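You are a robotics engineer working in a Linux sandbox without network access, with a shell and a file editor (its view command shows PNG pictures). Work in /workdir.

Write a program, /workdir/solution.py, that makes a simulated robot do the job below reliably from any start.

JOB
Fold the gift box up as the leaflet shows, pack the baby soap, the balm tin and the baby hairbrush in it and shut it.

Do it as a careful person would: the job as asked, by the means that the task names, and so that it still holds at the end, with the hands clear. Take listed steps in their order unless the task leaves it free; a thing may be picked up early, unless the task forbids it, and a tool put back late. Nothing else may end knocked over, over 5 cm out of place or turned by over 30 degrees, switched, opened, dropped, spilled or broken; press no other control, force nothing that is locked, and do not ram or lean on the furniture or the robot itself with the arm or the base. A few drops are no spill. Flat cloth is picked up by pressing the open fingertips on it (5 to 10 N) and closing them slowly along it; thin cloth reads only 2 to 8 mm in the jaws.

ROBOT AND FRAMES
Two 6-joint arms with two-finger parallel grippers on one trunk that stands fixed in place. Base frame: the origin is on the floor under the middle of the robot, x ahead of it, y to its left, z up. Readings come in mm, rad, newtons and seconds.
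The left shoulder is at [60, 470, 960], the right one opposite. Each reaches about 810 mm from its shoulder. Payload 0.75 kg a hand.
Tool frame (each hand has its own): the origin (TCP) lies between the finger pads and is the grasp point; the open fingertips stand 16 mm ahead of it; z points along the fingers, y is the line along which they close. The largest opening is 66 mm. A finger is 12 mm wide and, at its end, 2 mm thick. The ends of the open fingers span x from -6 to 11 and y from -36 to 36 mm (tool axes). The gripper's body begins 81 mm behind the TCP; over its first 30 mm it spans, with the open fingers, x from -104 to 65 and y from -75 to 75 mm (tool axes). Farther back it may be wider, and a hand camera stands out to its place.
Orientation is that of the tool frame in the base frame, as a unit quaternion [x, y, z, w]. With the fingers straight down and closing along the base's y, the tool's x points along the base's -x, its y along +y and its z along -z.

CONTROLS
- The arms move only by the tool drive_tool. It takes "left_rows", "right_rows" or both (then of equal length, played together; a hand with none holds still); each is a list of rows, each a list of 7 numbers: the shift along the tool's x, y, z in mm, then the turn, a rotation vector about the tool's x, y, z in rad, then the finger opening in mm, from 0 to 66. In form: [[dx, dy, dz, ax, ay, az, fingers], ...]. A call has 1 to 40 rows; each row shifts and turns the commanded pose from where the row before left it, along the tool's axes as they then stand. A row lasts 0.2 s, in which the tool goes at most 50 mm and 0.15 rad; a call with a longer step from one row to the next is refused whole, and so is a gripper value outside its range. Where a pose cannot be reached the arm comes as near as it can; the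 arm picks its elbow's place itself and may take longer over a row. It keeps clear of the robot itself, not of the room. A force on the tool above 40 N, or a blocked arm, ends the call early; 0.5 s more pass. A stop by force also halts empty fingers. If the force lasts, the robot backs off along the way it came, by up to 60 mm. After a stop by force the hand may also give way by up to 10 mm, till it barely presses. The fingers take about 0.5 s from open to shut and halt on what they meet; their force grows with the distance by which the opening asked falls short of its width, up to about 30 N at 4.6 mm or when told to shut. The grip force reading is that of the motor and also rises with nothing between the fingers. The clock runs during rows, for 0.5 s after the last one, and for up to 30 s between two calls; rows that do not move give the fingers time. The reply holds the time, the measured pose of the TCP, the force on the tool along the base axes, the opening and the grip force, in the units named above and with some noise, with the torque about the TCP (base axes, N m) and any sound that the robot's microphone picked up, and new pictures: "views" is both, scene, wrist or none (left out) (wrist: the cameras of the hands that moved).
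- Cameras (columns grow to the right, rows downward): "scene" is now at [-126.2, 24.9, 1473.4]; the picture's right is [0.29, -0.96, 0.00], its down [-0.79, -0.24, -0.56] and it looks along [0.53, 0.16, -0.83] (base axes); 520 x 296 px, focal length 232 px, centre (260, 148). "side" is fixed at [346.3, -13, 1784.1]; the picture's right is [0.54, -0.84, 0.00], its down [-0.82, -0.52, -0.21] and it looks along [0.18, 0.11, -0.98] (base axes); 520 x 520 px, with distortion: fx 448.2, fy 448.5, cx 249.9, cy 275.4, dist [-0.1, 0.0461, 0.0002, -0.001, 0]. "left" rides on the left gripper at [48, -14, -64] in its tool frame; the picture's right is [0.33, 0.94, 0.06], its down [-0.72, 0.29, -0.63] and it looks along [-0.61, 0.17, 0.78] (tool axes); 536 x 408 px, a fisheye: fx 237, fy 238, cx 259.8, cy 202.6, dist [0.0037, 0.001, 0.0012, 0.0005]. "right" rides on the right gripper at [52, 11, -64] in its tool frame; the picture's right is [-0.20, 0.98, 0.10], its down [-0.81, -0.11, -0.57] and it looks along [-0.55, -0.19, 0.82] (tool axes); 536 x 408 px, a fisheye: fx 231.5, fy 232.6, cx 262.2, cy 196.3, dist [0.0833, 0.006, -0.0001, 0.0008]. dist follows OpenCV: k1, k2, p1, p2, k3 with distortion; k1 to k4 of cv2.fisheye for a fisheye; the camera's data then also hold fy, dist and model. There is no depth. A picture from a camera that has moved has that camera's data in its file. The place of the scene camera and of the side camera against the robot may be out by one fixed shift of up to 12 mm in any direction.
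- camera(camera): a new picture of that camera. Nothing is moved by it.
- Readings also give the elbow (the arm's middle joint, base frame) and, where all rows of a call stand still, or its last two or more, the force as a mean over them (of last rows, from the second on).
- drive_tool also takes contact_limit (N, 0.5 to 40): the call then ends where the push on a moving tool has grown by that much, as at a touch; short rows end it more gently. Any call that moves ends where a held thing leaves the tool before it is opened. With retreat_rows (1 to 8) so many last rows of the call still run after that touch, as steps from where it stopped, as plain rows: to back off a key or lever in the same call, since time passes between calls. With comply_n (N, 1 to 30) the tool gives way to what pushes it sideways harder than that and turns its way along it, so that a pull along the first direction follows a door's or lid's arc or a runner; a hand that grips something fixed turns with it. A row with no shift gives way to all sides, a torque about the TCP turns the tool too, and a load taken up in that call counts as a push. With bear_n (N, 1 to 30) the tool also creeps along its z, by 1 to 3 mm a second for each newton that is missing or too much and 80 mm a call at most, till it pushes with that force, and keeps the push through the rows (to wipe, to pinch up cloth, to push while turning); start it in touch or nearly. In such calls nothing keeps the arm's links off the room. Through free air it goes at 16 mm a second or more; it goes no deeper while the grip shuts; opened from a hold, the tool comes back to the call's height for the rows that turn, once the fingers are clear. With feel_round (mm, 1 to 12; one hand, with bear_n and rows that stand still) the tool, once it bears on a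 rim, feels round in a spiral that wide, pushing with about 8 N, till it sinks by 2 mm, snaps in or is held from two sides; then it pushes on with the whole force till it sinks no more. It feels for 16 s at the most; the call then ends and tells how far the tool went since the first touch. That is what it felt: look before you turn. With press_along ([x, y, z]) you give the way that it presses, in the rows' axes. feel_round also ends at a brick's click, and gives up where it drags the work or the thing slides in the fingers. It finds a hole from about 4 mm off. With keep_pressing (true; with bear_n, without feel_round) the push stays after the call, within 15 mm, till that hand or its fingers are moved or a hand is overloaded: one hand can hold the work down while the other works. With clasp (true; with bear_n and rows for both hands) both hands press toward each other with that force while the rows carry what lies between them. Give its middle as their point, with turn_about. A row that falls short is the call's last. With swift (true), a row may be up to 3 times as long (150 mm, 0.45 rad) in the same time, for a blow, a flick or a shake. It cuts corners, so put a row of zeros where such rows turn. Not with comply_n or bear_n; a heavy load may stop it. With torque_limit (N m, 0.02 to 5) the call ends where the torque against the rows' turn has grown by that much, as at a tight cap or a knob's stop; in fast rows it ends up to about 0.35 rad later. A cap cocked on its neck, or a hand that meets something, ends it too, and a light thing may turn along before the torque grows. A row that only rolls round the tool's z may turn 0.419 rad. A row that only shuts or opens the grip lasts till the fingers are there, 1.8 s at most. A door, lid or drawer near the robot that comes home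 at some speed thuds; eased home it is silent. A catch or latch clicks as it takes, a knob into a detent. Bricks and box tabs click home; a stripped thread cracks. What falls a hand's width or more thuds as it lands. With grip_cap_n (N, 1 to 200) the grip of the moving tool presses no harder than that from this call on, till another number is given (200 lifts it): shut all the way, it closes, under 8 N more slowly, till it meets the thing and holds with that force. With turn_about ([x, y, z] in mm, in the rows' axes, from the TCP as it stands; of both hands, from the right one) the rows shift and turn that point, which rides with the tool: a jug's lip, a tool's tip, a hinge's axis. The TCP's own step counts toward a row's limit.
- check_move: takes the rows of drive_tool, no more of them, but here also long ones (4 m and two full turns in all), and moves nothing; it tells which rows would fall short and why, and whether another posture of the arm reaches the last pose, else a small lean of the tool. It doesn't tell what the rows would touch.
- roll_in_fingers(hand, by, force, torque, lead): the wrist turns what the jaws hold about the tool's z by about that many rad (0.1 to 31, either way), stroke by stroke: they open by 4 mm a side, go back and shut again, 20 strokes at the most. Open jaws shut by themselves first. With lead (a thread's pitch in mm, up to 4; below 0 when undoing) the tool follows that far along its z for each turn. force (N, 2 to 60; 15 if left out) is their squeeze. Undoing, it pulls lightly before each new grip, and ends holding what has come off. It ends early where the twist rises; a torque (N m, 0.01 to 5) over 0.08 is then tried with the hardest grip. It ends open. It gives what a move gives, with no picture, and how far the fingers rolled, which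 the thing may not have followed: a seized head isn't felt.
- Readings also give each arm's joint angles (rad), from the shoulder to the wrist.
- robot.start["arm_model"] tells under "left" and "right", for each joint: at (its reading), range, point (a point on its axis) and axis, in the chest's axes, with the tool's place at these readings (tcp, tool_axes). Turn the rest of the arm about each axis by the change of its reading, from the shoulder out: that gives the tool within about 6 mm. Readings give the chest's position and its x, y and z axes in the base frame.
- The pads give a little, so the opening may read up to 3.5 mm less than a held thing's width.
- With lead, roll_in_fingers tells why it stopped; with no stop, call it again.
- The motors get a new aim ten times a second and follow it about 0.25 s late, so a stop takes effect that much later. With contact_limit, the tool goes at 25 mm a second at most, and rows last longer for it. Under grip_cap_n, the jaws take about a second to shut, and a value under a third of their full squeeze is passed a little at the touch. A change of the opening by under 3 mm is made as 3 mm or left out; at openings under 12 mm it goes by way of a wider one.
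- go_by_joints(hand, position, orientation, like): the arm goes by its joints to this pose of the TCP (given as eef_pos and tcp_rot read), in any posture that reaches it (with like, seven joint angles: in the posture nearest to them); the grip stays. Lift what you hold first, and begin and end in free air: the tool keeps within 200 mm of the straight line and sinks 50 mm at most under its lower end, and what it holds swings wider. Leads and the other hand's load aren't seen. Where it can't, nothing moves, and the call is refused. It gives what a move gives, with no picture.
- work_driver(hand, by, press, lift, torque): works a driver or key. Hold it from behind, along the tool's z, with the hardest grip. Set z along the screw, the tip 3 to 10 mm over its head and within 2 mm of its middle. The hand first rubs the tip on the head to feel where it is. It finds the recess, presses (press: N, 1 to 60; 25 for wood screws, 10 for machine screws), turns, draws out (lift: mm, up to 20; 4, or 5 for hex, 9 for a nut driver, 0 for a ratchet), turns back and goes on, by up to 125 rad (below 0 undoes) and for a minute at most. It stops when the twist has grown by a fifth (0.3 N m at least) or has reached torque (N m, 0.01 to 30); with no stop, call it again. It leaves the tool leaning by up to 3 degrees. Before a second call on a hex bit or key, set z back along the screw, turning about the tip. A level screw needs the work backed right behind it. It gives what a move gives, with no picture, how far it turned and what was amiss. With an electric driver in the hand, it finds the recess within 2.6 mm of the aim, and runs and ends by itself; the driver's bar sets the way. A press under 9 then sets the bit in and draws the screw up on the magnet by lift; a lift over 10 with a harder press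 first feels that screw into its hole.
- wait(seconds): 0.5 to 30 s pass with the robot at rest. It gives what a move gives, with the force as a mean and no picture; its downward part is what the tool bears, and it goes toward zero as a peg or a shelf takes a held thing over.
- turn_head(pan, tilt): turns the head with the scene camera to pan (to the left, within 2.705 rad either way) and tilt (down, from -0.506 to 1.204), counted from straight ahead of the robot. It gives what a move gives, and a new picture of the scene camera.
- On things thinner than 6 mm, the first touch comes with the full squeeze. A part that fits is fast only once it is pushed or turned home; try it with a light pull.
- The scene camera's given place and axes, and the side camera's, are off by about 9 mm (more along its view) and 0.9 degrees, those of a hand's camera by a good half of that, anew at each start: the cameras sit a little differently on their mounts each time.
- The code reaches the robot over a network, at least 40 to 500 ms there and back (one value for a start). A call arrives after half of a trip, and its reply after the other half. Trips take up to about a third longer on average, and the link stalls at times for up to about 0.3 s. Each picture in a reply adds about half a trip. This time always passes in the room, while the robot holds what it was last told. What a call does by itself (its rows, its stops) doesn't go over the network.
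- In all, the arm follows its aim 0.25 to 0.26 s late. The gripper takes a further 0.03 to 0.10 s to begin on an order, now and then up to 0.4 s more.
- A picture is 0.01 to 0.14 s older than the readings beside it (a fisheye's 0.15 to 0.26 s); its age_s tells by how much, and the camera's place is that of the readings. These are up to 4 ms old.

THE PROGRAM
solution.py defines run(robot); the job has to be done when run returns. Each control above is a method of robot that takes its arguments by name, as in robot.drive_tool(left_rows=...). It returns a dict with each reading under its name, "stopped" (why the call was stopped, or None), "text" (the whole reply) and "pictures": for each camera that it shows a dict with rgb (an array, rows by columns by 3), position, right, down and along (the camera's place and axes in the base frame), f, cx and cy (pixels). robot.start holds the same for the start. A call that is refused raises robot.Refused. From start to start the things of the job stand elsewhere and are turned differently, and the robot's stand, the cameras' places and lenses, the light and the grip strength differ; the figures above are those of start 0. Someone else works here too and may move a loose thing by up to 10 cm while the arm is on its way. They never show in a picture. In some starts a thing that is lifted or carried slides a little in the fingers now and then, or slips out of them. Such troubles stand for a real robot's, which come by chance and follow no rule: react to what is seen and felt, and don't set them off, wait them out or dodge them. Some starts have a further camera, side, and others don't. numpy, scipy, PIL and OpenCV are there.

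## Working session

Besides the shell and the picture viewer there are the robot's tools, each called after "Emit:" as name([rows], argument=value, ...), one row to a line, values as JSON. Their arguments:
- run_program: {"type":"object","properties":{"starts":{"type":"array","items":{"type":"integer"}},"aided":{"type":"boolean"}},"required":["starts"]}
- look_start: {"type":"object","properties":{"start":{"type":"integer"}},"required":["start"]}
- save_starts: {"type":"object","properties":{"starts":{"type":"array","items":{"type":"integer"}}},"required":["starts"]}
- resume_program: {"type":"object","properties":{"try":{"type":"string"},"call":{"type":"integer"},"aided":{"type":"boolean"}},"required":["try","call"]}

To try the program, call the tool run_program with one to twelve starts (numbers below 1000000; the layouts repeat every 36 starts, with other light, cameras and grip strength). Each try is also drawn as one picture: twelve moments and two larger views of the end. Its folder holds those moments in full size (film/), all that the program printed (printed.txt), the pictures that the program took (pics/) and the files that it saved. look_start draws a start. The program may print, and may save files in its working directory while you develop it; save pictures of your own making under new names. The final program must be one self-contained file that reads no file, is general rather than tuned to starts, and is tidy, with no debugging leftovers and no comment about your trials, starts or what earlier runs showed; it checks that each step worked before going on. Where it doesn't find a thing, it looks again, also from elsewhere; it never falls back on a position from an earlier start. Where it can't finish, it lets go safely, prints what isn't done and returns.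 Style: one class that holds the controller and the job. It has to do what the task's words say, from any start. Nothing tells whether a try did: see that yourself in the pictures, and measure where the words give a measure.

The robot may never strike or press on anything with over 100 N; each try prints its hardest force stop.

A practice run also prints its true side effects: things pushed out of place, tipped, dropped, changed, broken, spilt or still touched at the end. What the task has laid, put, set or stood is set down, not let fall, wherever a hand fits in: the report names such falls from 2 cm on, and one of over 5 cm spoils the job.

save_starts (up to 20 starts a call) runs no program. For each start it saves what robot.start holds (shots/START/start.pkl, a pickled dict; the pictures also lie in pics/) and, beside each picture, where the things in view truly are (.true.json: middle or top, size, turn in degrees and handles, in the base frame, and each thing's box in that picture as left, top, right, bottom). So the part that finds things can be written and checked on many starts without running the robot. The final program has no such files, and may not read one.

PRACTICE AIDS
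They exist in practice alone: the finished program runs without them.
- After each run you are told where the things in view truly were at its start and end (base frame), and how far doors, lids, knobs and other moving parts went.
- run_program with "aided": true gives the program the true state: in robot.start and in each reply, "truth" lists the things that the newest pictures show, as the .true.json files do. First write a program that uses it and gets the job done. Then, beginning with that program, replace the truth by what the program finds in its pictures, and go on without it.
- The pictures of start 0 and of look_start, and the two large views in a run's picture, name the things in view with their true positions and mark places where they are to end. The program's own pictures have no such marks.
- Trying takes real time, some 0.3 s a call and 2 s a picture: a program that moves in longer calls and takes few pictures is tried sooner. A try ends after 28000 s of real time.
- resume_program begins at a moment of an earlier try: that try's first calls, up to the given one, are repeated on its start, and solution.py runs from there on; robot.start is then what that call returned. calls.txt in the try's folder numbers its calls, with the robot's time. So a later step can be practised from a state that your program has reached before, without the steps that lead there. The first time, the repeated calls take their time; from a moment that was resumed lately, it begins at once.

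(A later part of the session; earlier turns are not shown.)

```bash
cd /workdir && cat src/d_see.py
```

```text
    # ---- Fitting the box and the arms to pictures

    def snap(self, name):
        self.reading = self.robot.wait(seconds=0.5)
        return self.view_of(name, self.robot.camera(camera=name)["pictures"][name])

    def view_of(self, name, picture):
        joints = self.joints(name) if name in ARMS else None
        if name not in self.bracket:
            tcp, rot = forward(name, joints)[:2] if name in ARMS else (WORK_PLACE - TIP, np.eye(3))
            axes, self.lens[name] = camera_axes(picture), {key: value for key, value in picture.items() if key != "rgb"}
            self.bracket[name] = (tcp + rot @ TIP - picture["position"]) @ axes, rot.T @ axes
        return self.without_hand(View(name, picture, joints, np.zeros(6), *find_features(picture)))

    def without_hand(self, view):
        if view.name not in self.blind:
            return view
        rims, dots = (found[sample(self.blind[view.name], found) == 0] for found in (view.rims, view.dots))
        return view._replace(rims=rims, dots=dots)

    def without_slots(self, view):
        """The table, seen through the slots in the floor, looks like a dotted edge."""
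        slots = self.pixels(view, self.pose[:3] + SLOTS @ spin(Z, self.pose[3]).T)
        return view._replace(dots=view.dots[cdist(view.dots, slots).min(1) > 6])

    def eye(self, view):
        """The true place and axes of the camera that took a view."""
        pivot, rot = self.fingertips(view.name, view.joints) if view.name in ARMS else (WORK_PLACE, np.eye(3))
        (ahead, turned), error = self.bracket[view.name], self.mount[view.name] + view.nudge
        axes = rot @ turned @ Rotation.from_rotvec(error[3:]).as_matrix()
        return pivot - axes @ (ahead + error[:3]), axes

    def pixels(self, view, points):
        place, axes = self.eye(view)
        return to_pixels(view.picture, (points - place) @ axes)

    def find_fingers(self, arm, views):
        """What is dark in all of a hand's views is the hand, and tells where the camera sits against the fingers."""
        light = np.percentile([view.picture["rgb"].max(2) for view in views], 80, axis=0)
        light = cv2.GaussianBlur(light, (0, 0), 0.7)
        dark = cv2.morphologyEx(np.uint8(light < 62), cv2.MORPH_OPEN, disc(3))
        rims, picture, (ahead, axes) = find_rims(dark, light), views[0].picture, self.bracket[arm]
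        self.blind[arm] = cv2.dilate(cv2.morphologyEx(dark, cv2.MORPH_CLOSE, disc(31)), disc(13))
        for gate in (50, 35, 20, 10, 6, 4, 4):
            points, normals = finger_outline(picture, TIP - axes @ (ahead + self.mount[arm][:3]), axes)

            def seen(shift):
                return to_pixels(picture, (points - TIP) @ axes + ahead + shift)

            tree = cKDTree(rims * [1, 1, 2 * gate, 2 * gate])
            gap, near = tree.query(np.c_[seen(self.mount[arm][:3]), 2 * gate * normals])
            self.mount[arm][:3] = least_squares(
                lambda shift: np.r_[((seen(shift) - rims[near, :2]) * normals).sum(1)[gap < gate], shift / 10],
                self.mount[arm][:3], loss="cauchy", f_scale=gate / 5).x
        return (gap < gate).mean()

    def match(self, views, gate):
        ends = edge_ends(self.pose, self.angles)
        return [match_card(view, *self.eye(view), ends, gate) for view in views]

    def misses(self, views, matches):
        ends = edge_ends(self.pose, self.angles)
        return np.concatenate([off_edges(view, *self.eye(view), ends[:, edges], rays)
                               for view, (rays, edges) in zip(views, matches)])

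    def support(self, views, gate=3.0):
        """How many rims and dots the card explains as it is believed to be."""
        return np.exp(-2 * (self.misses(views, self.match(views, gate)) / gate) ** 2).sum()

    def fit(self, views, unknowns, gates):
        """Gauss-Newton steps with narrowing gates. An unknown is its holder and key, its expected value and its spread."""
        count = len(unknowns)
        unknowns = unknowns + [(view.nudge, k, 0, NUDGE[k]) for view in views for k in range(6)]
        for gate in gates:
            matches = self.match(views, gate)
            misses, slopes = self.misses(views, matches), []
            for together in [[unknown] for unknown in unknowns[:count]] + [unknowns[count + k::6] for k in range(6)]:
                for holder, key, _, spread in together:
                    holder[key] += spread / 1000
                slopes.append(1000 * (self.misses(views, matches) - misses))
                for holder, key, _, spread in together:
                    holder[key] -= spread / 1000
            slopes, cuts = np.array(slopes).T, np.cumsum([len(rays) for rays, _ in matches])[:-1]
            slopes = np.hstack([slopes[:, :count], block_diag(*np.split(slopes[:, count:], cuts))])
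            weighted = slopes.T / ((gate / 3) ** 2 + misses ** 2)
            strain = np.array([(holder[key] - expected) / spread for holder, key, expected, spread in unknowns])
            doubt = np.linalg.inv(weighted @ slopes + np.eye(len(unknowns)))
            for (holder, key, _, spread), step in zip(unknowns, doubt @ (weighted @ misses + strain)):
                holder[key] -= spread * step
        return np.sqrt(np.diag(doubt))[:count] * [unknown[3] for unknown in unknowns[:count]]

    def pose_unknowns(self, spread, height=0.01):
        return [(self.pose, k, self.pose[k], s) for k, s in enumerate((spread, spread, height, spread / 200))]

    def arm_unknowns(self):
        unknowns = [(self.mount["scene"], k, 0, s) for k, s in enumerate((15, 15, 15, 0.015, 0.015, 0.015))]
        for arm in ARMS:
            unknowns += [(self.offsets[arm], k, 0, np.radians(s)) for k, s in enumerate((1, 0.6, 0.6, 3, 3, 4))]
            unknowns += [(self.shift[arm], k, 0, s) for k, s in enumerate((12, 4, 3))]
            unknowns += [(self.mount[arm], k, 0, 0.008) for k in (3, 4, 5)]
        return unknowns

    # ---- Finding things on the table

    def from_above(self, view, image, grid):
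        """An image of a view as it lies on a level grid."""
        pixels = np.float32(self.pixels(view, grid))
        return cv2.remap(image, pixels[..., 0], pixels[..., 1], cv2.INTER_LINEAR)

    def find_box(self, view, *guesses):
        """Search the table for the box's outline as the head sees it, folded as believed or as one of the guesses."""
        middle, found = np.array([450, 150, self.pose[2]]), []
        grid = level_grid(middle, (420, 780), 4)
        card = self.from_above(view, view.card, grid)
        for yaw, guess in product(np.radians(np.arange(-80, 81, 5)), ({}, *guesses)):
            if not guesses or abs(yaw - self.pose[3]) < 0.4:
                cover, _ = draw_card(view.picture, *self.eye(view), edge_ends([*middle, yaw], self.angles | guess))
                shape = self.from_above(view, np.float32(cover), grid)
                _, score, _, at = cv2.minMaxLoc(cv2.filter2D(card, -1, shape, borderType=cv2.BORDER_CONSTANT))
                found.append((score, shape.sum(), self.angles | guess, *grid[at[::-1]][:2], yaw))
        score, area, self.angles, *self.pose[[0, 1, 3]] = max(found, key=lambda f: f[0])
        self.fit([view], self.pose_unknowns(30), (8, 5, 3, 2, 2))
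        return score / area

    def find_table(self, view):
        """The near and side edges of the table: round the box and round the largest stretch that shows no edges."""
        light = np.log(np.float32(view.picture["rgb"]) + 20)
        edges = np.linalg.norm(cv2.GaussianBlur(light, (0, 0), 1) - cv2.GaussianBlur(light, (0, 0), 2), axis=2)
        grid = level_grid(np.array([400, 0, self.pose[2]]), (180, 620), 4)
        calm = np.uint8(self.from_above(view, cv2.GaussianBlur(edges, (0, 0), 1.2) + (view.card >= 0), grid) < 0.026)
        _, parts = cv2.connectedComponents(cv2.erode(calm, disc(11), borderValue=0))
        largest = np.bincount(parts[(parts > 0) & (abs(grid[..., 1]) < 400)]).argmax()
        card = edge_ends(self.pose, self.angles)[0]
        points = np.vstack([grid[cv2.dilate(np.uint8(parts == largest), disc(19)) > 0], card - 15 * unit(card - self.pose[:3])])
        sides = ConvexHull(points[:, :2]).equations
        self.table = sides[sides[:, 0] < 0.35]

    def on_table(self, points):
        """How far within the table's outline points are."""
        return -(points[..., :2] @ self.table[:, :2].T + self.table[:, 2]).max(-1)

    def find_leaflet(self, view):
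        """Where the leaflet stands, from the two large green drawings that are side by side at its foot."""
        place, axes = self.eye(view)
        cover, _ = draw_card(view.picture, place, axes, edge_ends(self.pose, self.angles))
        count, parts = cv2.connectedComponents(np.uint8((view.card > 0) & (cv2.dilate(cover, disc(7)) == 0)))
        rays = [to_rays(view.picture, np.argwhere(parts == k)[:, ::-1]) @ axes.T for k in range(1, count)]
        patches = [place + r * (self.pose[2] + 42 - place[2]) / r[:, 2:] for r in rays]
        patches = sorted((p for p in patches if np.linalg.norm(p[0] - self.pose[:3]) < 800), key=len)[-2:]
        if len(patches) == 2:
            middle, across = (patches[0].mean(0) + patches[1].mean(0)) / 2, patches[0].mean(0) - patches[1].mean(0)
            back = unit(np.cross(Z, across) * (np.cross(Z, across) @ (middle - place)))
            grid = np.array(list(product((0, 50, 100, 150, 190), np.linspace(-230, 230, 22), np.linspace(0, 270, 13))))
            grid = grid[grid @ [1, 0, 0.5] <= 190]            # it leans back on its stand
            self.leaflet = middle - 34 * back - 42 * Z + grid @ [back, unit(across), Z + 0.5 * back]

    def cues(self, view, name, grid, cell):
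        """On a level grid: the tints against the table, what is light on the card, and the edges of both."""
        free = np.ones_like(view.card, np.uint8)
        for points in [self.leaflet] + [outline_of(thing) for other, thing in self.things.items() if other != name]:
            if len(points):
                cv2.fillConvexPoly(free, cv2.convexHull(np.int32(self.pixels(view, points) + 0.5)), 0)
        if view.name in self.blind:
            free &= cv2.erode(self.blind[view.name], disc(13)) == 0
        cover, _ = draw_card(view.picture, *self.eye(view), edge_ends(self.pose, self.angles))
        red, green, _ = cv2.split(cv2.morphologyEx(np.float32(view.picture["rgb"]), cv2.MORPH_CLOSE, disc(3)))
        light = cv2.GaussianBlur(np.clip((red - 0.55 * green - 6) / 18, 0, 1), (0, 0), 1)
        image, light, table, card = (np.float32(np.atleast_3d(self.from_above(view, layer, grid))) for layer in (
            tints(view.picture["rgb"]), light, cv2.erode(free & (light > 0.2), disc(7)), cv2.erode(free & cover, disc(3))))
        table[self.on_table(grid) < -50] = 0
        calm = table * (1.001 - card) * (1.01 - image[..., 3:])
        ground, share = (cv2.GaussianBlur(part, (0, 0), 40 / cell) + part.mean((0, 1)) / 50 for part in (image * calm, calm))
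        field = np.where(card, edge_field(light, 0.015 * cell), table * edge_field(image[..., :3], 0.004 * cell))
        return (image - ground / (share[..., None] + 1e-6)) * table, light * card, field

    def sightings(self, view, name, middle, reach, cell, headings):
        """The places that look most like a thing in colour and outline, as (likeness, thing), best first."""
        grid, place = level_grid(np.r_[middle[:2], self.pose[2] + SIZES[name][2] - 1], reach, cell), self.eye(view)[0]
        image, light, field = self.cues(view, name, grid, cell)
        lightness, shape = (0.4, 0.6) if view.name in ARMS else (1, 0.5)      # a hand sees sharper, but casts shadows
        weights = np.float32([lightness, 4, 2, 0.35])
        scores, slant = [], (middle - place) / (place[2] - middle[2])
        for drawn, near in (draw_thing(name, heading, slant, cell) for heading in headings):
            body = np.clip(2 * drawn[..., 3:] - 1, 0, 1)
            colour = np.maximum(likeness(image * weights, drawn * weights, near), likeness(light, body, near) - 0.2)
            scores.append((1 - shape) * colour + shape * outline_match(field, body))
        scores = np.array(scores)
        best = scores.max(0) * np.interp(self.on_table(grid), (-30, -20, 8, 16), (0, 0.7, 0.7, 1))
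        peaks = sorted(map(tuple, np.argwhere((best == cv2.dilate(best, disc(15))) & (best > 0.25))), key=lambda at: -best[at])
        return [(best[at], Thing(grid[at] - SIZES[name][2] / 2 * Z, headings[scores[:, at[0], at[1]].argmax()], np.array(SIZES[name])))
                for at in peaks[:5]]

    # ---- Looking

    def head_view(self):
        self.park_both()
        return self.snap("scene")

    def in_sight(self, arm, directions):
        """Whether directions in a tool's axes are in its camera's picture, clear of the open fingers."""
        (ahead, axes), lens = self.bracket[arm], self.lens[arm]
        eye, off = TIP - axes @ (ahead + self.mount[arm][:3]), to_pixels(lens, directions @ axes) - [lens["cx"], lens["cy"]]
        at = eye + directions * (12 - eye[0]) / np.minimum(directions[..., :1], -0.001)
        clear = (at[..., 2] > 14) | (abs(at[..., 1]) < np.interp(at[..., 2], (-55, 10), (0, 24)))
        return clear & (abs(off[..., 1]) < 182) & (np.linalg.norm(off, axis=-1) < 240)

    def outlooks(self, arm, eyes, points, weights=None):
        """Options for holding an open hand's camera at one of these (cost, place), by how many points it sees."""
        options = []
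        for own, eye in eyes:
            shares = np.average(self.in_sight(arm, unit(points - eye) @ ANY_TURNS), 1, weights)
            options += [(own + cost / 2 + 20 * (1 - share), [Way(eye + rot @ EYE_TO_TIP, rot, 66.0)], None)
                        for rot, cost, share in zip(ANY_TURNS, ANY_COSTS, shares) if share > 0.3]
        return self.rate(arm, options, self.standing())

    def hand_view(self, eye, points, weights=None):
        """A picture of points from about this place, by whichever hand suits."""
        eyes = [(np.hypot(x, y) / 12, np.add(eye, (x, y, 0))) for x, y in product((-90, -45, 0, 45), (-70, 0, 70))]
        best = [(cost + 2 * self.parked(arm), arm, option[1][0])
                for arm in ARMS for cost, option, _ in self.outlooks(arm, eyes, points, weights)[:1]]
        if not best:
            raise Setback("no hand can look there")
        _, arm, way = min(best)
        self.park(OTHER[arm])
        self.reach(arm, way)
        return self.snap(arm)

    def calibrate(self, count, heights):
        """Look at the flat box in unlike postures, to learn how the arms and cameras differ from their readings."""
        views = [self.head_view()]
        self.find_box(views[0])
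        before, outline = self.pose.copy(), edge_ends(np.zeros(4), self.angles)[0]
        eyes = self.in_box(np.array(list(product((300, 390, 480), range(-150, 351, 100), self.pose[2] + np.array(heights)))))
        eyes = [(np.hypot(eye[0], eye[1] - 60) / 80, eye) for eye in eyes]
        for arm in ARMS:
            costs, _, postures = zip(*self.outlooks(arm, eyes, outline[::6]))
            costs, postures, apart, own = np.array(costs), np.vstack(postures), 3.0, []
            for _ in range(count):
                q = postures[np.argmax(apart - costs / 6)]
                apart = np.minimum(apart, np.linalg.norm((postures - q) * [3, 3, 2, 1, 1.5, 0.7], axis=1))
                self.forget_lag(arm, np.r_[18:24])
                self.travel(arm, q, 66.0)
                self.learn_lag(arm)
                own.append(self.snap(arm))
            self.park(arm)
            self.find_fingers(arm, own)
            views += map(self.without_hand, own)
        self.find_box(self.head_view())
        if np.linalg.norm(self.pose - before) > 5:
            raise Setback("the box was moved")
        self.fit(views, self.pose_unknowns(30, 30) + self.arm_unknowns(), (80, 70, 60, 45, 30, 20, 12, 8, 5, 3, 3))
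        for arm in ARMS:
            if np.median([self.support([view]) for view in views if view.name == arm]) < 40:
                raise Setback("a hand's pictures do not fit the box")

    def scan(self, views, guesses):
        """Set some hinges to the one of these guesses that explains the views best."""
        def merit(guess):
            self.angles.update(guess)
            ends = edge_ends(self.pose, self.angles)
            area = sum(view.card[draw_card(view.picture, *self.eye(view), ends)[0] > 0].sum() for view in views)
            return self.support(views, 4) + area / 70 - 0.03 * sum(abs(guess[name] - before[name]) for name in guess)

        before = dict(self.angles)
        self.angles.update(max(guesses, key=merit))

    def look(self, *moved):
        """Find the box, and measure its pose and its hinges, of which the named ones may be anywhere."""
        head, before = self.head_view(), self.pose.copy()
        self.find_box(head, *ROUGH_GUESSES.get(moved[:1], ()))
        poses = [before] + [self.pose.copy()] * bool(np.linalg.norm((self.pose - before) * [1, 1, 1, 200]) > 8)
        self.pose, name = poses[-1].copy(), moved[0] if moved else "left side"
        rot, shift = panel_frames(np.zeros(4), self.angles)[name]
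        out, along = unit(PANELS[name].hinge), abs(PANELS[name].axis)
        crease = shift + rot @ (PANELS[name].hinge + along * np.r_[np.mean(PANELS[name].outline, 0), 0])
        points = edge_points(edge_ends(np.zeros(4), self.angles))[::14]
        weights = np.exp(-(np.linalg.norm(points - crease - 30 * out, axis=1) / 120) ** 2) + 0.05
        above = np.r_[crease[:2], 195 + max(0, points[:, 2].max() - 80)]
        self.measure([head] + [self.hand_view(above + by, points, weights) for by in (-80 * out, 25 * out - 60 * along)], poses, moved)
        self.find_things(head)
        self.check_contents()

    def measure(self, views, poses, moved):
        """Fit the box to views, beginning at each of these poses, and keep the best."""
        before, found = self.angles | (TRAY if self.rolled() else {}), []
        for self.pose in poses:
            self.angles = dict(before)
            self.fit(views, self.pose_unknowns(8), (20, 12, 7, 4))
            clean = [self.without_slots(view) for view in views]
            for name in moved + moved[:-1]:
                self.scan(clean, GUESSES[name])
            free = {hinge for name in moved for hinge in GUESSES[name][0]}
            hinges = [(self.angles, name, self.angles[name], 5 if name in free else 2.5) for name in free | set(self.standing())]
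            self.fit(clean, self.pose_unknowns(4) + hinges, (8, 6, 4, 3, 2))
            found.append((self.support(clean), self.pose, self.angles))
        _, self.pose, self.angles = max(found, key=lambda f: f[0])
```

```bash
cd /workdir && cat src/e_fold.py
```

```text
    # ---- Folding

    def hold_down(self, arm, hold, force):
        """Press shut fingers on something; tell by how much it lies higher than believed."""
        above, down = hold
        self.reach(arm, above)
        self.move({arm: [Way(down.tip + 7 * Z, down.rot)]})
        self.settle(arm, within=2.5)
        self.move({arm: [down._replace(push=-min(force, 9) * Z)]}, pace=4)
        higher = np.clip(self.miss(arm)[2], -3, 4) * Z
        self.move({arm: [shifted(down, higher)._replace(push=-force * Z)]})
        return higher

    def here(self, arm):
        tip, rot = self.fingertips(arm)
        return Way(self.in_box(tip), spin(Z, -self.pose[3]) @ rot, self.grip[arm])

    def withdraw(self, *arms, by=70.0):
        """Ease off where the hands are, then lift them."""
        self.move({arm: [shifted(self.here(arm), lift * Z) for lift in (0, 10, by)] for arm in arms})

    def plan_bite(self, name, _):
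        middle, out, width, places, _ = FLAT_FOLDS[name]
        options = []
        for place, sway, roll in product(places, (-36, -27, -15, 0, 15, 27, 36), (-90, 90)):
            jaws = Jaws(middle + place * np.cross(Z, out), out, pointing(bearing(-out), 0, sway, roll))
            ways = [astride(jaws, *at) for at in ((width - 62, -2, 66), (-35, BITE_TILT, 50), (-44, 25, 20))]
            if self.borne(jaws.crease + (width - 62) * out):
                options.append(((sway / 15) ** 2 + (place / 70) ** 2, [shifted(ways[0], 70 * Z), *ways], jaws))
        return self.choose(options, self.standing(but=[name]))

    def heel(self, arm, jaws):
        """How far out from the crease the inner finger stands."""
        here = self.here(arm)
        across = here.rot[:, 1] * np.sign(here.rot[:, 1] @ jaws.out)
        return (here.tip - self.opening(arm) / 2 * across - jaws.crease) @ jaws.out

    def opening(self, arm):
        return self.reading[arm + "_grip_width"]

    def press_on(self, arm, force):
        """The push to ask for, so that a hand that presses down goes on with this force."""
        return (self.push[arm][2] - 0.6 * (force - self.reading[arm + "_force"][2])) * Z

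    def pry(self, arm, jaws, width, harder):
        """Lift a flat panel's edge by friction. The jaws stop short of the panel's width, so that it cannot buckle."""
        for tilt, cap in ((-2.6, 9), (0.5, 11), (6, 13), (15, 14), (24, 14), (BITE_TILT, 13)):
            way = astride(jaws, self.heel(arm, jaws), tilt, self.opening(arm) - 3 * (tilt < 0))
            way = way._replace(grip=width - 1, push=self.press_on(arm, BITE_PRESS) - 3 * jaws.out)
            self.move({arm: [way] * (4 if tilt < 0 else 1)}, pace=0.7 if tilt > 1 else 1.5, grip_cap_n=cap + harder)
            if self.opening(arm) < width + 0.5:
                return

    def roll_over(self, arm, jaws, edge, angle, goal):
        """Take the edge of a panel that stands at an angle farther round, but not beyond a goal."""
        low = angle <= 30
        steps = [(1, 9), (10, 11), (22, 12), (BITE_TILT, 12)] if low else [(1, 9), (15, 16), (BITE_TILT, 20), (BITE_TILT, 20)]
        if angle > 50:
            steps.append((min(BITE_TILT, 185 - goal), 20))
        for n, (tilt, cap) in enumerate(steps):
            heel, opening = self.heel(arm, jaws), self.opening(arm)
            if low and opening < edge + 0.5:
                return
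            at_goal = -heel * np.sin(np.radians(goal)) / np.sin(np.radians(goal - BITE_TILT))
            least = max(opening - 13, 19, at_goal - 3, (edge + 1) * low)
            way = astride(jaws, heel, tilt, max(least, opening - np.interp(angle, (20, 45), (0 if n else 3, 13))))
            way = way._replace(grip=least, push=self.press_on(arm, BITE_PRESS + 1))
            self.move({arm: [way] * (1 if n else 4)}, pace=np.interp(angle, (5, 25), (1.2, 3)), grip_cap_n=cap)

    def bite(self, plan, name, tries):
        """With one finger pressing beside the crease, push a panel's edge with the other and roll it over."""
        (_, arm, (_, _, jaws)), fold = plan, FLAT_FOLDS[name]
        angle = self.angles[name] + (name == "inner wall") * self.angles["wall top"]
        edge, height = fold.width * np.cos(np.radians(angle)) + angle / 30, fold.width * np.sin(np.radians(angle))
        level = astride(jaws, max(edge - 62, -fold.width - 2), -2.6 if angle < 6 else 1, 66)
        self.park(OTHER[arm])
        self.reach(arm, shifted(level, 70 * Z))
        self.move({arm: [shifted(level, (6 + height) * Z)]})
        self.settle(arm)
        if height > 3:
            self.move({arm: [shifted(level, 5 * Z)]}, pace=15)
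        self.move({arm: [level, level._replace(push=-BITE_PRESS * Z)]}, pace=3)
        if angle < 6:
            self.pry(arm, jaws, fold.width, 1.5 * (tries % 4))
        else:
            self.roll_over(arm, jaws, edge, angle, fold.overbend)
        across = spin(Z, -self.pose[3]) @ self.fingertips(arm, self.aim[arm])[1][:, 1]
        heel, tilt = self.heel(arm, jaws), np.degrees(np.arctan(across[2] / (across @ jaws.out)))
        ways = [astride(jaws, heel, tilt, wider)._replace(push=-10 * Z) for wider in np.r_[self.opening(arm):66:5, 66]]
        self.move({arm: [ways[0]._replace(grip=self.grip[arm]), *ways]})
        self.withdraw(arm)

    def plan_side(self, side, overbend):
        crease, out, options = PANELS[side].hinge, unit(PANELS[side].hinge), []
        sweep = np.r_[self.angles[side] - 14, np.linspace(self.angles[side], 140, 7), np.linspace(140, overbend, 3)[1:]]
        for y, (rot, cost) in product((-35, 0, 35), zip(ANY_TURNS, ANY_COSTS)):
            if rot[:, 2] @ out < 0.4:
                ways = []
                for angle, a in zip(sweep, np.radians(sweep)):
                    radial, ahead = np.cos(a) * out + np.sin(a) * Z, np.cos(a) * Z - np.sin(a) * out
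                    ends = np.vstack([finger_section(rot, Z, 9), finger_section(rot, Z, -5)])
                    corner = ends[(ends @ ahead).argmax()]
                    tip = crease + y * Y + (39 - (angle > 115) * corner @ radial) * radial - (corner @ ahead + CARD / 2) * ahead
                    ways.append(Way(tip, rot, 0.0, np.interp(angle, (138, 155), (6, 17)) * ahead * bool(ways)))
                ways = [shifted(ways[0], 13 * out + 50 * Z), shifted(ways[0], 13 * out), *ways[1:]]
                options.append((cost + abs(y) / 50, ways[:2] + ways[4::3], ways))
        return self.pairs(options, [side], lambda arm: self.holds(arm, product(-out[0] * np.array([5, 40]), (-55, 0, 55))))[0]

    def fold_side(self, plan, *_):
        """Sweep a half-raised side wall far over, while the other hand holds the floor down."""
        _, arm, (_, _, ways), hold = plan
        self.park(arm)
        self.hold_down(OTHER[arm], hold, 18)
        self.reach(arm, ways[0])
        self.settle(arm, within=2.5)
        self.move({arm: ways[1:2]}, pace=15)
        self.move({arm: ways[2:-3]}, pace=7)
        self.track(arm, ways[-3:] + ways[-1:])
        self.move({arm: [way._replace(push=ZERO) for way in ways[-3:-8:-1]]}, pace=8)
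        self.withdraw(arm, by=55)
        self.withdraw(OTHER[arm])

    def plan_ear(self, name, overbend):
        side = PANELS[name].parent
        (up, inward), out = self.side_axes(side), unit(PANELS[name].hinge)
        crease, options = PANELS[side].hinge + PANELS[name].hinge + 29 * up, []
        sweep = np.radians(np.linspace(self.angles[name] - 18, overbend, 10))
        for rot, cost in zip(ANY_TURNS, ANY_COSTS):
            ends = np.vstack([finger_section(rot, up, 18), finger_section(rot, up, -5)])
            ways = []
            for a in sweep:
                radial, ahead = np.cos(a) * out + np.sin(a) * inward, np.cos(a) * inward - np.sin(a) * out
                tip = crease + (38 - ends.mean(0) @ radial) * radial - ((ends @ ahead).max() + CARD / 2) * ahead
                ways.append(Way(tip, rot, 0.0, 1.4 * ahead * bool(ways)))
            ways = [Way(ways[0].tip + 50 * Z, rot), *ways]
            options.append((cost, ways[:2] + ways[4::3], ways))
        return self.pairs(options, [name], lambda arm: self.holds(arm, [(0, -out[1] * y) for y in (25, 40, 52)], side), side)[0]

    def fold_ear(self, plan, *_):
        """Sweep an ear far round, while the other hand holds the floor down and props the side wall."""
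        _, arm, (_, _, ways), hold = plan
        self.park(arm)
        self.hold_down(OTHER[arm], hold, 10)
        self.reach(arm, ways[0])
        self.settle(arm, within=2.5)
        self.move({arm: ways[1:2]}, pace=15)
        self.move({arm: ways[2:-1]}, pace=7)
        self.track(arm, ways[-1:] * 2, pace=7)
        self.move({arm: [way._replace(push=ZERO) for way in ways[-2:-7:-1]]}, pace=12)
        self.withdraw(arm, by=55)
        self.withdraw(OTHER[arm])

    def plan_press(self, spots, moving):
        """A hand that comes down with shut fingers across an edge that runs along x, at one of these spots."""
        options = [(cost + 4 * rank, [Way(spot + (overhang(rot) + height) * Z, rot) for height in (45, 0)], None)
                   for rank, spot in enumerate(spots) for rot, cost in zip(ANY_TURNS, ANY_COSTS)
                   if abs(rot[1, 0]) > 0.85 and abs(rot[2, 0]) < 0.1 and self.borne(spot)]
        return self.choose(options, self.standing(but=moving))

    def plan_true(self, side):
        frames, spots = panel_frames(np.zeros(4), self.angles), []
        for ear in EARS[side][::-1]:
            rot, shift = frames[ear]
            edge = shift + rot @ (133.6 * unit(PANELS[side].hinge) + 120 * unit(PANELS[ear].hinge))
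            spots.append(np.r_[edge[:2], 45.5])
        return self.plan_press(spots, [side])

    def true_side(self, plan, _):
        """Set a side wall upright by pressing one of its ears down to the floor."""
        _, arm, (_, (above, down), _) = plan
        self.park(OTHER[arm])
        self.reach(arm, above)
        self.move({arm: [shifted(down, 13 * Z)]})
        self.settle(arm)
        self.move({arm: [down._replace(push=-2 * Z)]}, pace=3)
        self.withdraw(arm)

    def plan_front(self, path):
        """A hand that takes its leading fingertip along a path round the front crease, and one that holds the box."""
        options = []
        for x, sway, roll in product((-35, 0, 35), (-32, -16, 0, 16, 32), (-90, 90)):
            ways = []
            for y, z, lean, grip, *push in path:
                rot = turn(X, lean) @ pointing(90, 0, sway, roll)
                tip = PANELS["front wall"].hinge + [x, y, z + overhang(rot)] - grip / 2 * turn(X, lean) @ Y
                ways.append(Way(tip, rot, grip, np.r_[0, push]))
            ways = [shifted(ways[0], 60 * Z), *ways]
            options.append(((sway / 22) ** 2 + (x / 50) ** 2, ways[-1::-2], ways))
        spots = list(product((-45, -25, 0, 25, 45), (10, 35, 55)))
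        return self.pairs(options, FRONT, lambda arm: [h for h in self.holds(arm, spots) if h[1][0].rot[2, 2] < -0.78])[0]

    def begin_front(self, plan, force):
        _, arm, (_, _, ways), hold = plan
        self.park(arm)
        self.hold_down(OTHER[arm], hold, force)
        self.reach(arm, ways[0])
        self.move({arm: ways[1:2]}, grip_cap_n=200)
        self.settle(arm, within=2)
        return arm, ways[2:]

    def front_edge(self):
        rot, shift = panel_frames(np.zeros(4), self.angles)["inner wall"]
        return (shift + rot @ [0, -195, 0] - PANELS["front wall"].hinge)[1:]

    def plan_rise(self):
        y, z = self.front_edge()
        below = min(z - 1.5, 12)
        path = [(y - 14, z - below, 28, 0, 0, 0), (y - 1, z - below, 28, 0, 4, 0)]
        for a in np.radians(np.arange(bearing([-y, z]) + 14, 108, 12)):
            path.append((-94 * np.cos(a) - 1, 94 * np.sin(a) - below, 28, 0, np.interp(a, (0.4, 1), (4.5, 2)), 0))
        return self.plan_front(path)

    def raise_front(self, plan):
        """Take the inner wall's edge on a fingertip round the front crease."""
        arm, ways = self.begin_front(plan, 16)
        for way in ways:
            self.track(arm, [way])
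        self.move({arm: [shifted(way, 15 * Z)._replace(push=ZERO) for way in ways[-2:-5:-1]]})
        self.withdraw(arm, by=40)
        self.withdraw(OTHER[arm])

    def plan_roll(self, tries):
        """The wall's top crease folds only under a push close to it: the closer, the more the inner wall is bent."""
        low = np.interp(self.angles["wall top"] + self.angles["inner wall"], (15, 35, 70), (1, 5, 6)) + tries
        arc, height = np.radians(np.linspace(self.angles["front wall"] + 8, 86, 4)), 66 - low
        path = [(min(self.front_edge()[0], -40) - 16, height * np.sin(arc[0]), 30, 44, 0, 0)]
        path += [(-height * np.cos(a), height * np.sin(a), 30, 44, 2, 0) for a in arc]
        path += [(y - n * low / 3, z - low, lean, grip, ahead + low / 2, down)
                 for n, (y, z, lean, grip, ahead, down) in enumerate(TUCK_PATH[:3])]
        return self.plan_front(path + TUCK_PATH[3:])

    def roll_front(self, plan, _):
        """One finger takes the inner wall over the ears and down, while the other backs the front wall."""
        arm, ways = self.begin_front(plan, 17)
        for way in ways:
            self.track(arm, [way])
            self.check_free(arm)
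        for grip in (19, 13, 7, 0):
            way = shifted(ways[-1], (max(grip + 4, 9) - ways[-1].grip) / 2 * Y)
            self.move({arm: [way._replace(grip=grip, push=ZERO)] * 3})
        base = self.here(arm)
        self.move({arm: [base._replace(push=-9 * Y)] * 2})
        for grip in (13, 17, 21, 25):
            way = shifted(base, -(grip - 8.4) / 2 * Y)._replace(grip=grip, push=-9 * Y)
            self.move({arm: [way] * 3})
        for force in range(8, -7, -1):
            self.move({arm: [way._replace(push=-force * Y)] * 8})
        self.move({arm: [self.here(arm)._replace(grip=66.0)] * 4}, grip_cap_n=200)
        self.withdraw(arm)
        self.withdraw(OTHER[arm])

    def plan_crest(self, x):
        return self.plan_press([np.array([x, -86, WALL + CARD])], FRONT)

    def press_crest(self, plan, _):
        """Press the rolled wall's crest, so that its tabs go into their slots."""
        _, arm, (_, (above, down), _) = plan
        self.park(OTHER[arm])
        self.hold_down(arm, (above, down), 5)
        for force in (5, 12, 19, 26, 31):
            self.move({arm: [down._replace(push=-force * Z)]})
        self.withdraw(arm)

    # ---- The lid

    def plan_tip(self):
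        sweep, options = np.r_[np.linspace(self.angles["floor"] + self.angles["back wall"], 92, 12), np.linspace(82, 38, 7)], []
        forces = np.r_[np.full(13, 10), 9, 8, 7, 6, 5, 3]
        frames = [panel_frames(np.zeros(4), {"floor": angle})["floor"] for angle in sweep]
        for lean, sway, roll in product((25, 38, 50), range(-36, 37, 12), (90, -90, 180)):
            ways = []
            for angle, force, (axes, shift) in zip(sweep, forces, frames):
                rot = turn(X, np.interp(angle, (0, 90), (33, lean))) @ pointing(90, 0, sway, roll)
                tip = shift + axes @ [0, -93.1 - abs(axes[:, 1] @ rot[:, :2]) @ [4.85, 1.56], 17]
                ways.append(Way(tip, rot, 0.0, axes @ [0, force, force / 10]))
            start, end = (Way(ways[k].tip - by * frames[k][0][:, 1], ways[k].rot) for k, by in ((0, 9), (-1, 15)))
            ways = [shifted(start, [0, -20, 60]), start, *ways, end]
            options.append(((sway / 25) ** 2 + abs(lean - 38) / 15 + (roll == 180), ways[:2] + ways[4::3], ways))
        angles, self.angles = self.angles, self.angles | {"floor": 90, "back wall": 0}
        try:
            return self.pairs(options, ["floor"], lambda arm: [(cost, [shifted(down, -50 * down.rot[:, 2]), down], None)
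                                                               for cost, (_, down), _ in self.holds(arm, [(0, 128)])])[0]
        finally:
            self.angles = angles

    def tip_tray(self, plan):
        """Fold the back crease by tipping the tray onto its held back wall. It stays half up, with the lid still flat."""
        arm, ways = self.begin_front(plan, 18)
        self.move({arm: [ways[0]._replace(push=ZERO), ways[0]]}, pace=4)
        for part in (ways[1:3], ways[3:7], ways[7:12], ways[12:-1]):
            self.move({arm: part}, pace=8)
            self.check_free(arm)
        self.move({arm: ways[-1:]}, pace=2)
        self.withdraw(arm, by=40)
        self.withdraw(OTHER[arm])

    def plan_wing(self, name):
        axes, shift = panel_frames(np.zeros(4), self.angles)["lid"]
        out, options = unit(PANELS[name].hinge), []
        for y, lean, sway, roll in product((207, 240), range(0, 46, 9), (13, 19), (0, 180)):
            rot = turn(X, lean) @ pointing(90, 0, -sway * out[0], roll)
            grasp = Way(shift + axes @ (77 * out + [0, y, 22]), rot, 36.0)
            options.append((20 * (1 + rot[:, 2] @ axes[:, 2]), [shifted(grasp, -55 * rot[:, 2]), grasp], None))
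        return self.choose(options, self.standing(but=[name]))

    def bend_wing(self, plan, _):
        """Pinch a wing with slanted fingers, so that it comes to rest leaning in and will pass the side wall."""
        _, arm, (_, (above, grasp), _) = plan
        self.park(OTHER[arm])
        self.reach(arm, above)
        self.settle(arm, within=2.5)
        self.move({arm: [grasp]}, pace=15)
        self.shut_on(arm, grasp, 12)
        self.move({arm: [grasp] * 3 + [above]}, pace=15, grip_cap_n=200)

    def behind_lid(self, rot, x, back, lid):
        """The way that has shut fingers against the lid's far edge or its outer face."""
        axes, shift = panel_frames(np.zeros(4), {"back wall": back, "lid": lid})["lid"]
        edge, inward = shift + axes @ [x, 315.9, 0], axes[:, 2]
        tip = edge - np.interp(back + lid, (110, 142, 160), (25, 117, 114)) * axes[:, 1]
        if back + lid < 90:
            below = min(25, edge[2] - overhang(rot) - 2)
            tip = edge - below * Z - finger_section(rot, Z, below)[:, 1].min() * Y
        depth = ((tip - edge + finger_section(rot, Z, -9)) @ inward).max() + CARD / 2
        return Way(tip - max(depth, 0) * inward, rot, 0.0, 1.2 * inward)

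    def tucks(self, arm):
        """Options for taking the flap's edge on a finger in over the front wall's crest."""
        rot, shift = panel_frames(np.zeros(4), {**self.angles, "back wall": 90, "lid": 70})["flap"]
        edge, options = shift + rot @ (356 * Y), []
        for sway, (roll, lean) in product((-30, -15, 0, 15, 30), ((180, 22), (90, 27), (-90, 27))):
            rot = turn(X, lean) @ pointing(90, 0, sway, roll)
            face = finger_section(rot, Z, 14)[:, 1].max()
            start, end = edge - [0, face + 9, 14], np.array([0, -77 - face, WALL + 5 + overhang(rot)])
            ways = [Way(start + [0, -45, 25], rot), Way(end, rot, 0.0, 4 * Y), Way(start, rot), Way(start + 9 * Y, rot, 0.0, 2 * Y)]
            options.append(((sway / 22) ** 2 + (abs(roll) == 90), ways, None))
        return options

    def plan_shut(self):
        back, lid = self.angles["back wall"], self.angles["lid"]
        path = [(a, lid) for a in np.linspace(back, 90, 5)] + [(90, a) for a in (*np.linspace(lid, 36, 4)[1:], 44, 52, 61, 70, 84, 91)]
        options = []
        for sway, roll in product((-30, -15, 0, 15, 30), (90, -90)):
            ways = []
            for at in path:
                tilt = turn(X, -np.interp(sum(at), (60, 120), (38, 28)))
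                way = self.behind_lid(tilt @ pointing(-90, 0, sway, roll), 0, *at)
                ways.append(shifted(way, 33 * tilt @ Y)._replace(grip=66.0))
            start = shifted(ways[0], 45 * Y)._replace(push=ZERO)
            ways = [shifted(start, 90 * Z), start, *ways]
            options.append(((sway / 22) ** 2, ways[-1::-2], ways))
        return self.pairs(options, ["back wall"], self.tucks)[0]

    def shut_lid(self, plan):
        """One hand swings the lid over; the other holds the box, and then guides the flap in."""
        _, arm, (_, _, ways), (ready, tucked, *approach) = plan
        other = OTHER[arm]
        self.park(arm)
        crest = Way(np.array([0, -88, WALL + CARD / 2 + overhang(ready.rot)]), ready.rot)
        self.hold_down(other, (shifted(crest, 60 * Z), crest), 14)
        self.move({other: [crest._replace(push=3 * Y - 14 * Z)]})
        self.reach(arm, ways[0])
        self.move({arm: ways[1:2]})
        self.move({arm: ways[2:-6]}, pace=10)
        self.withdraw(other, by=25)
        self.move({other: [ready]})
        for way in ways[-6:-2]:
            self.move({arm: [way]}, pace=10)
            self.check_free(arm)
        self.track(arm, ways[-3:-2] * 2)
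        self.move({other: approach[:1]})
        self.settle(other, within=2)
        self.move({other: [approach[1], tucked]}, pace=4)
        self.move({arm: [ways[-2]._replace(push=-10 * Z)]}, pace=3)
        self.move({other: [Way(tucked.tip + [0, -20, 8], tucked.rot), ready]})
        self.move({arm: [ways[-1]._replace(push=-16 * Z)]}, pace=3)
        self.move({arm: [shifted(self.here(arm), [0, 10, 10])]})
        self.withdraw(arm)
```

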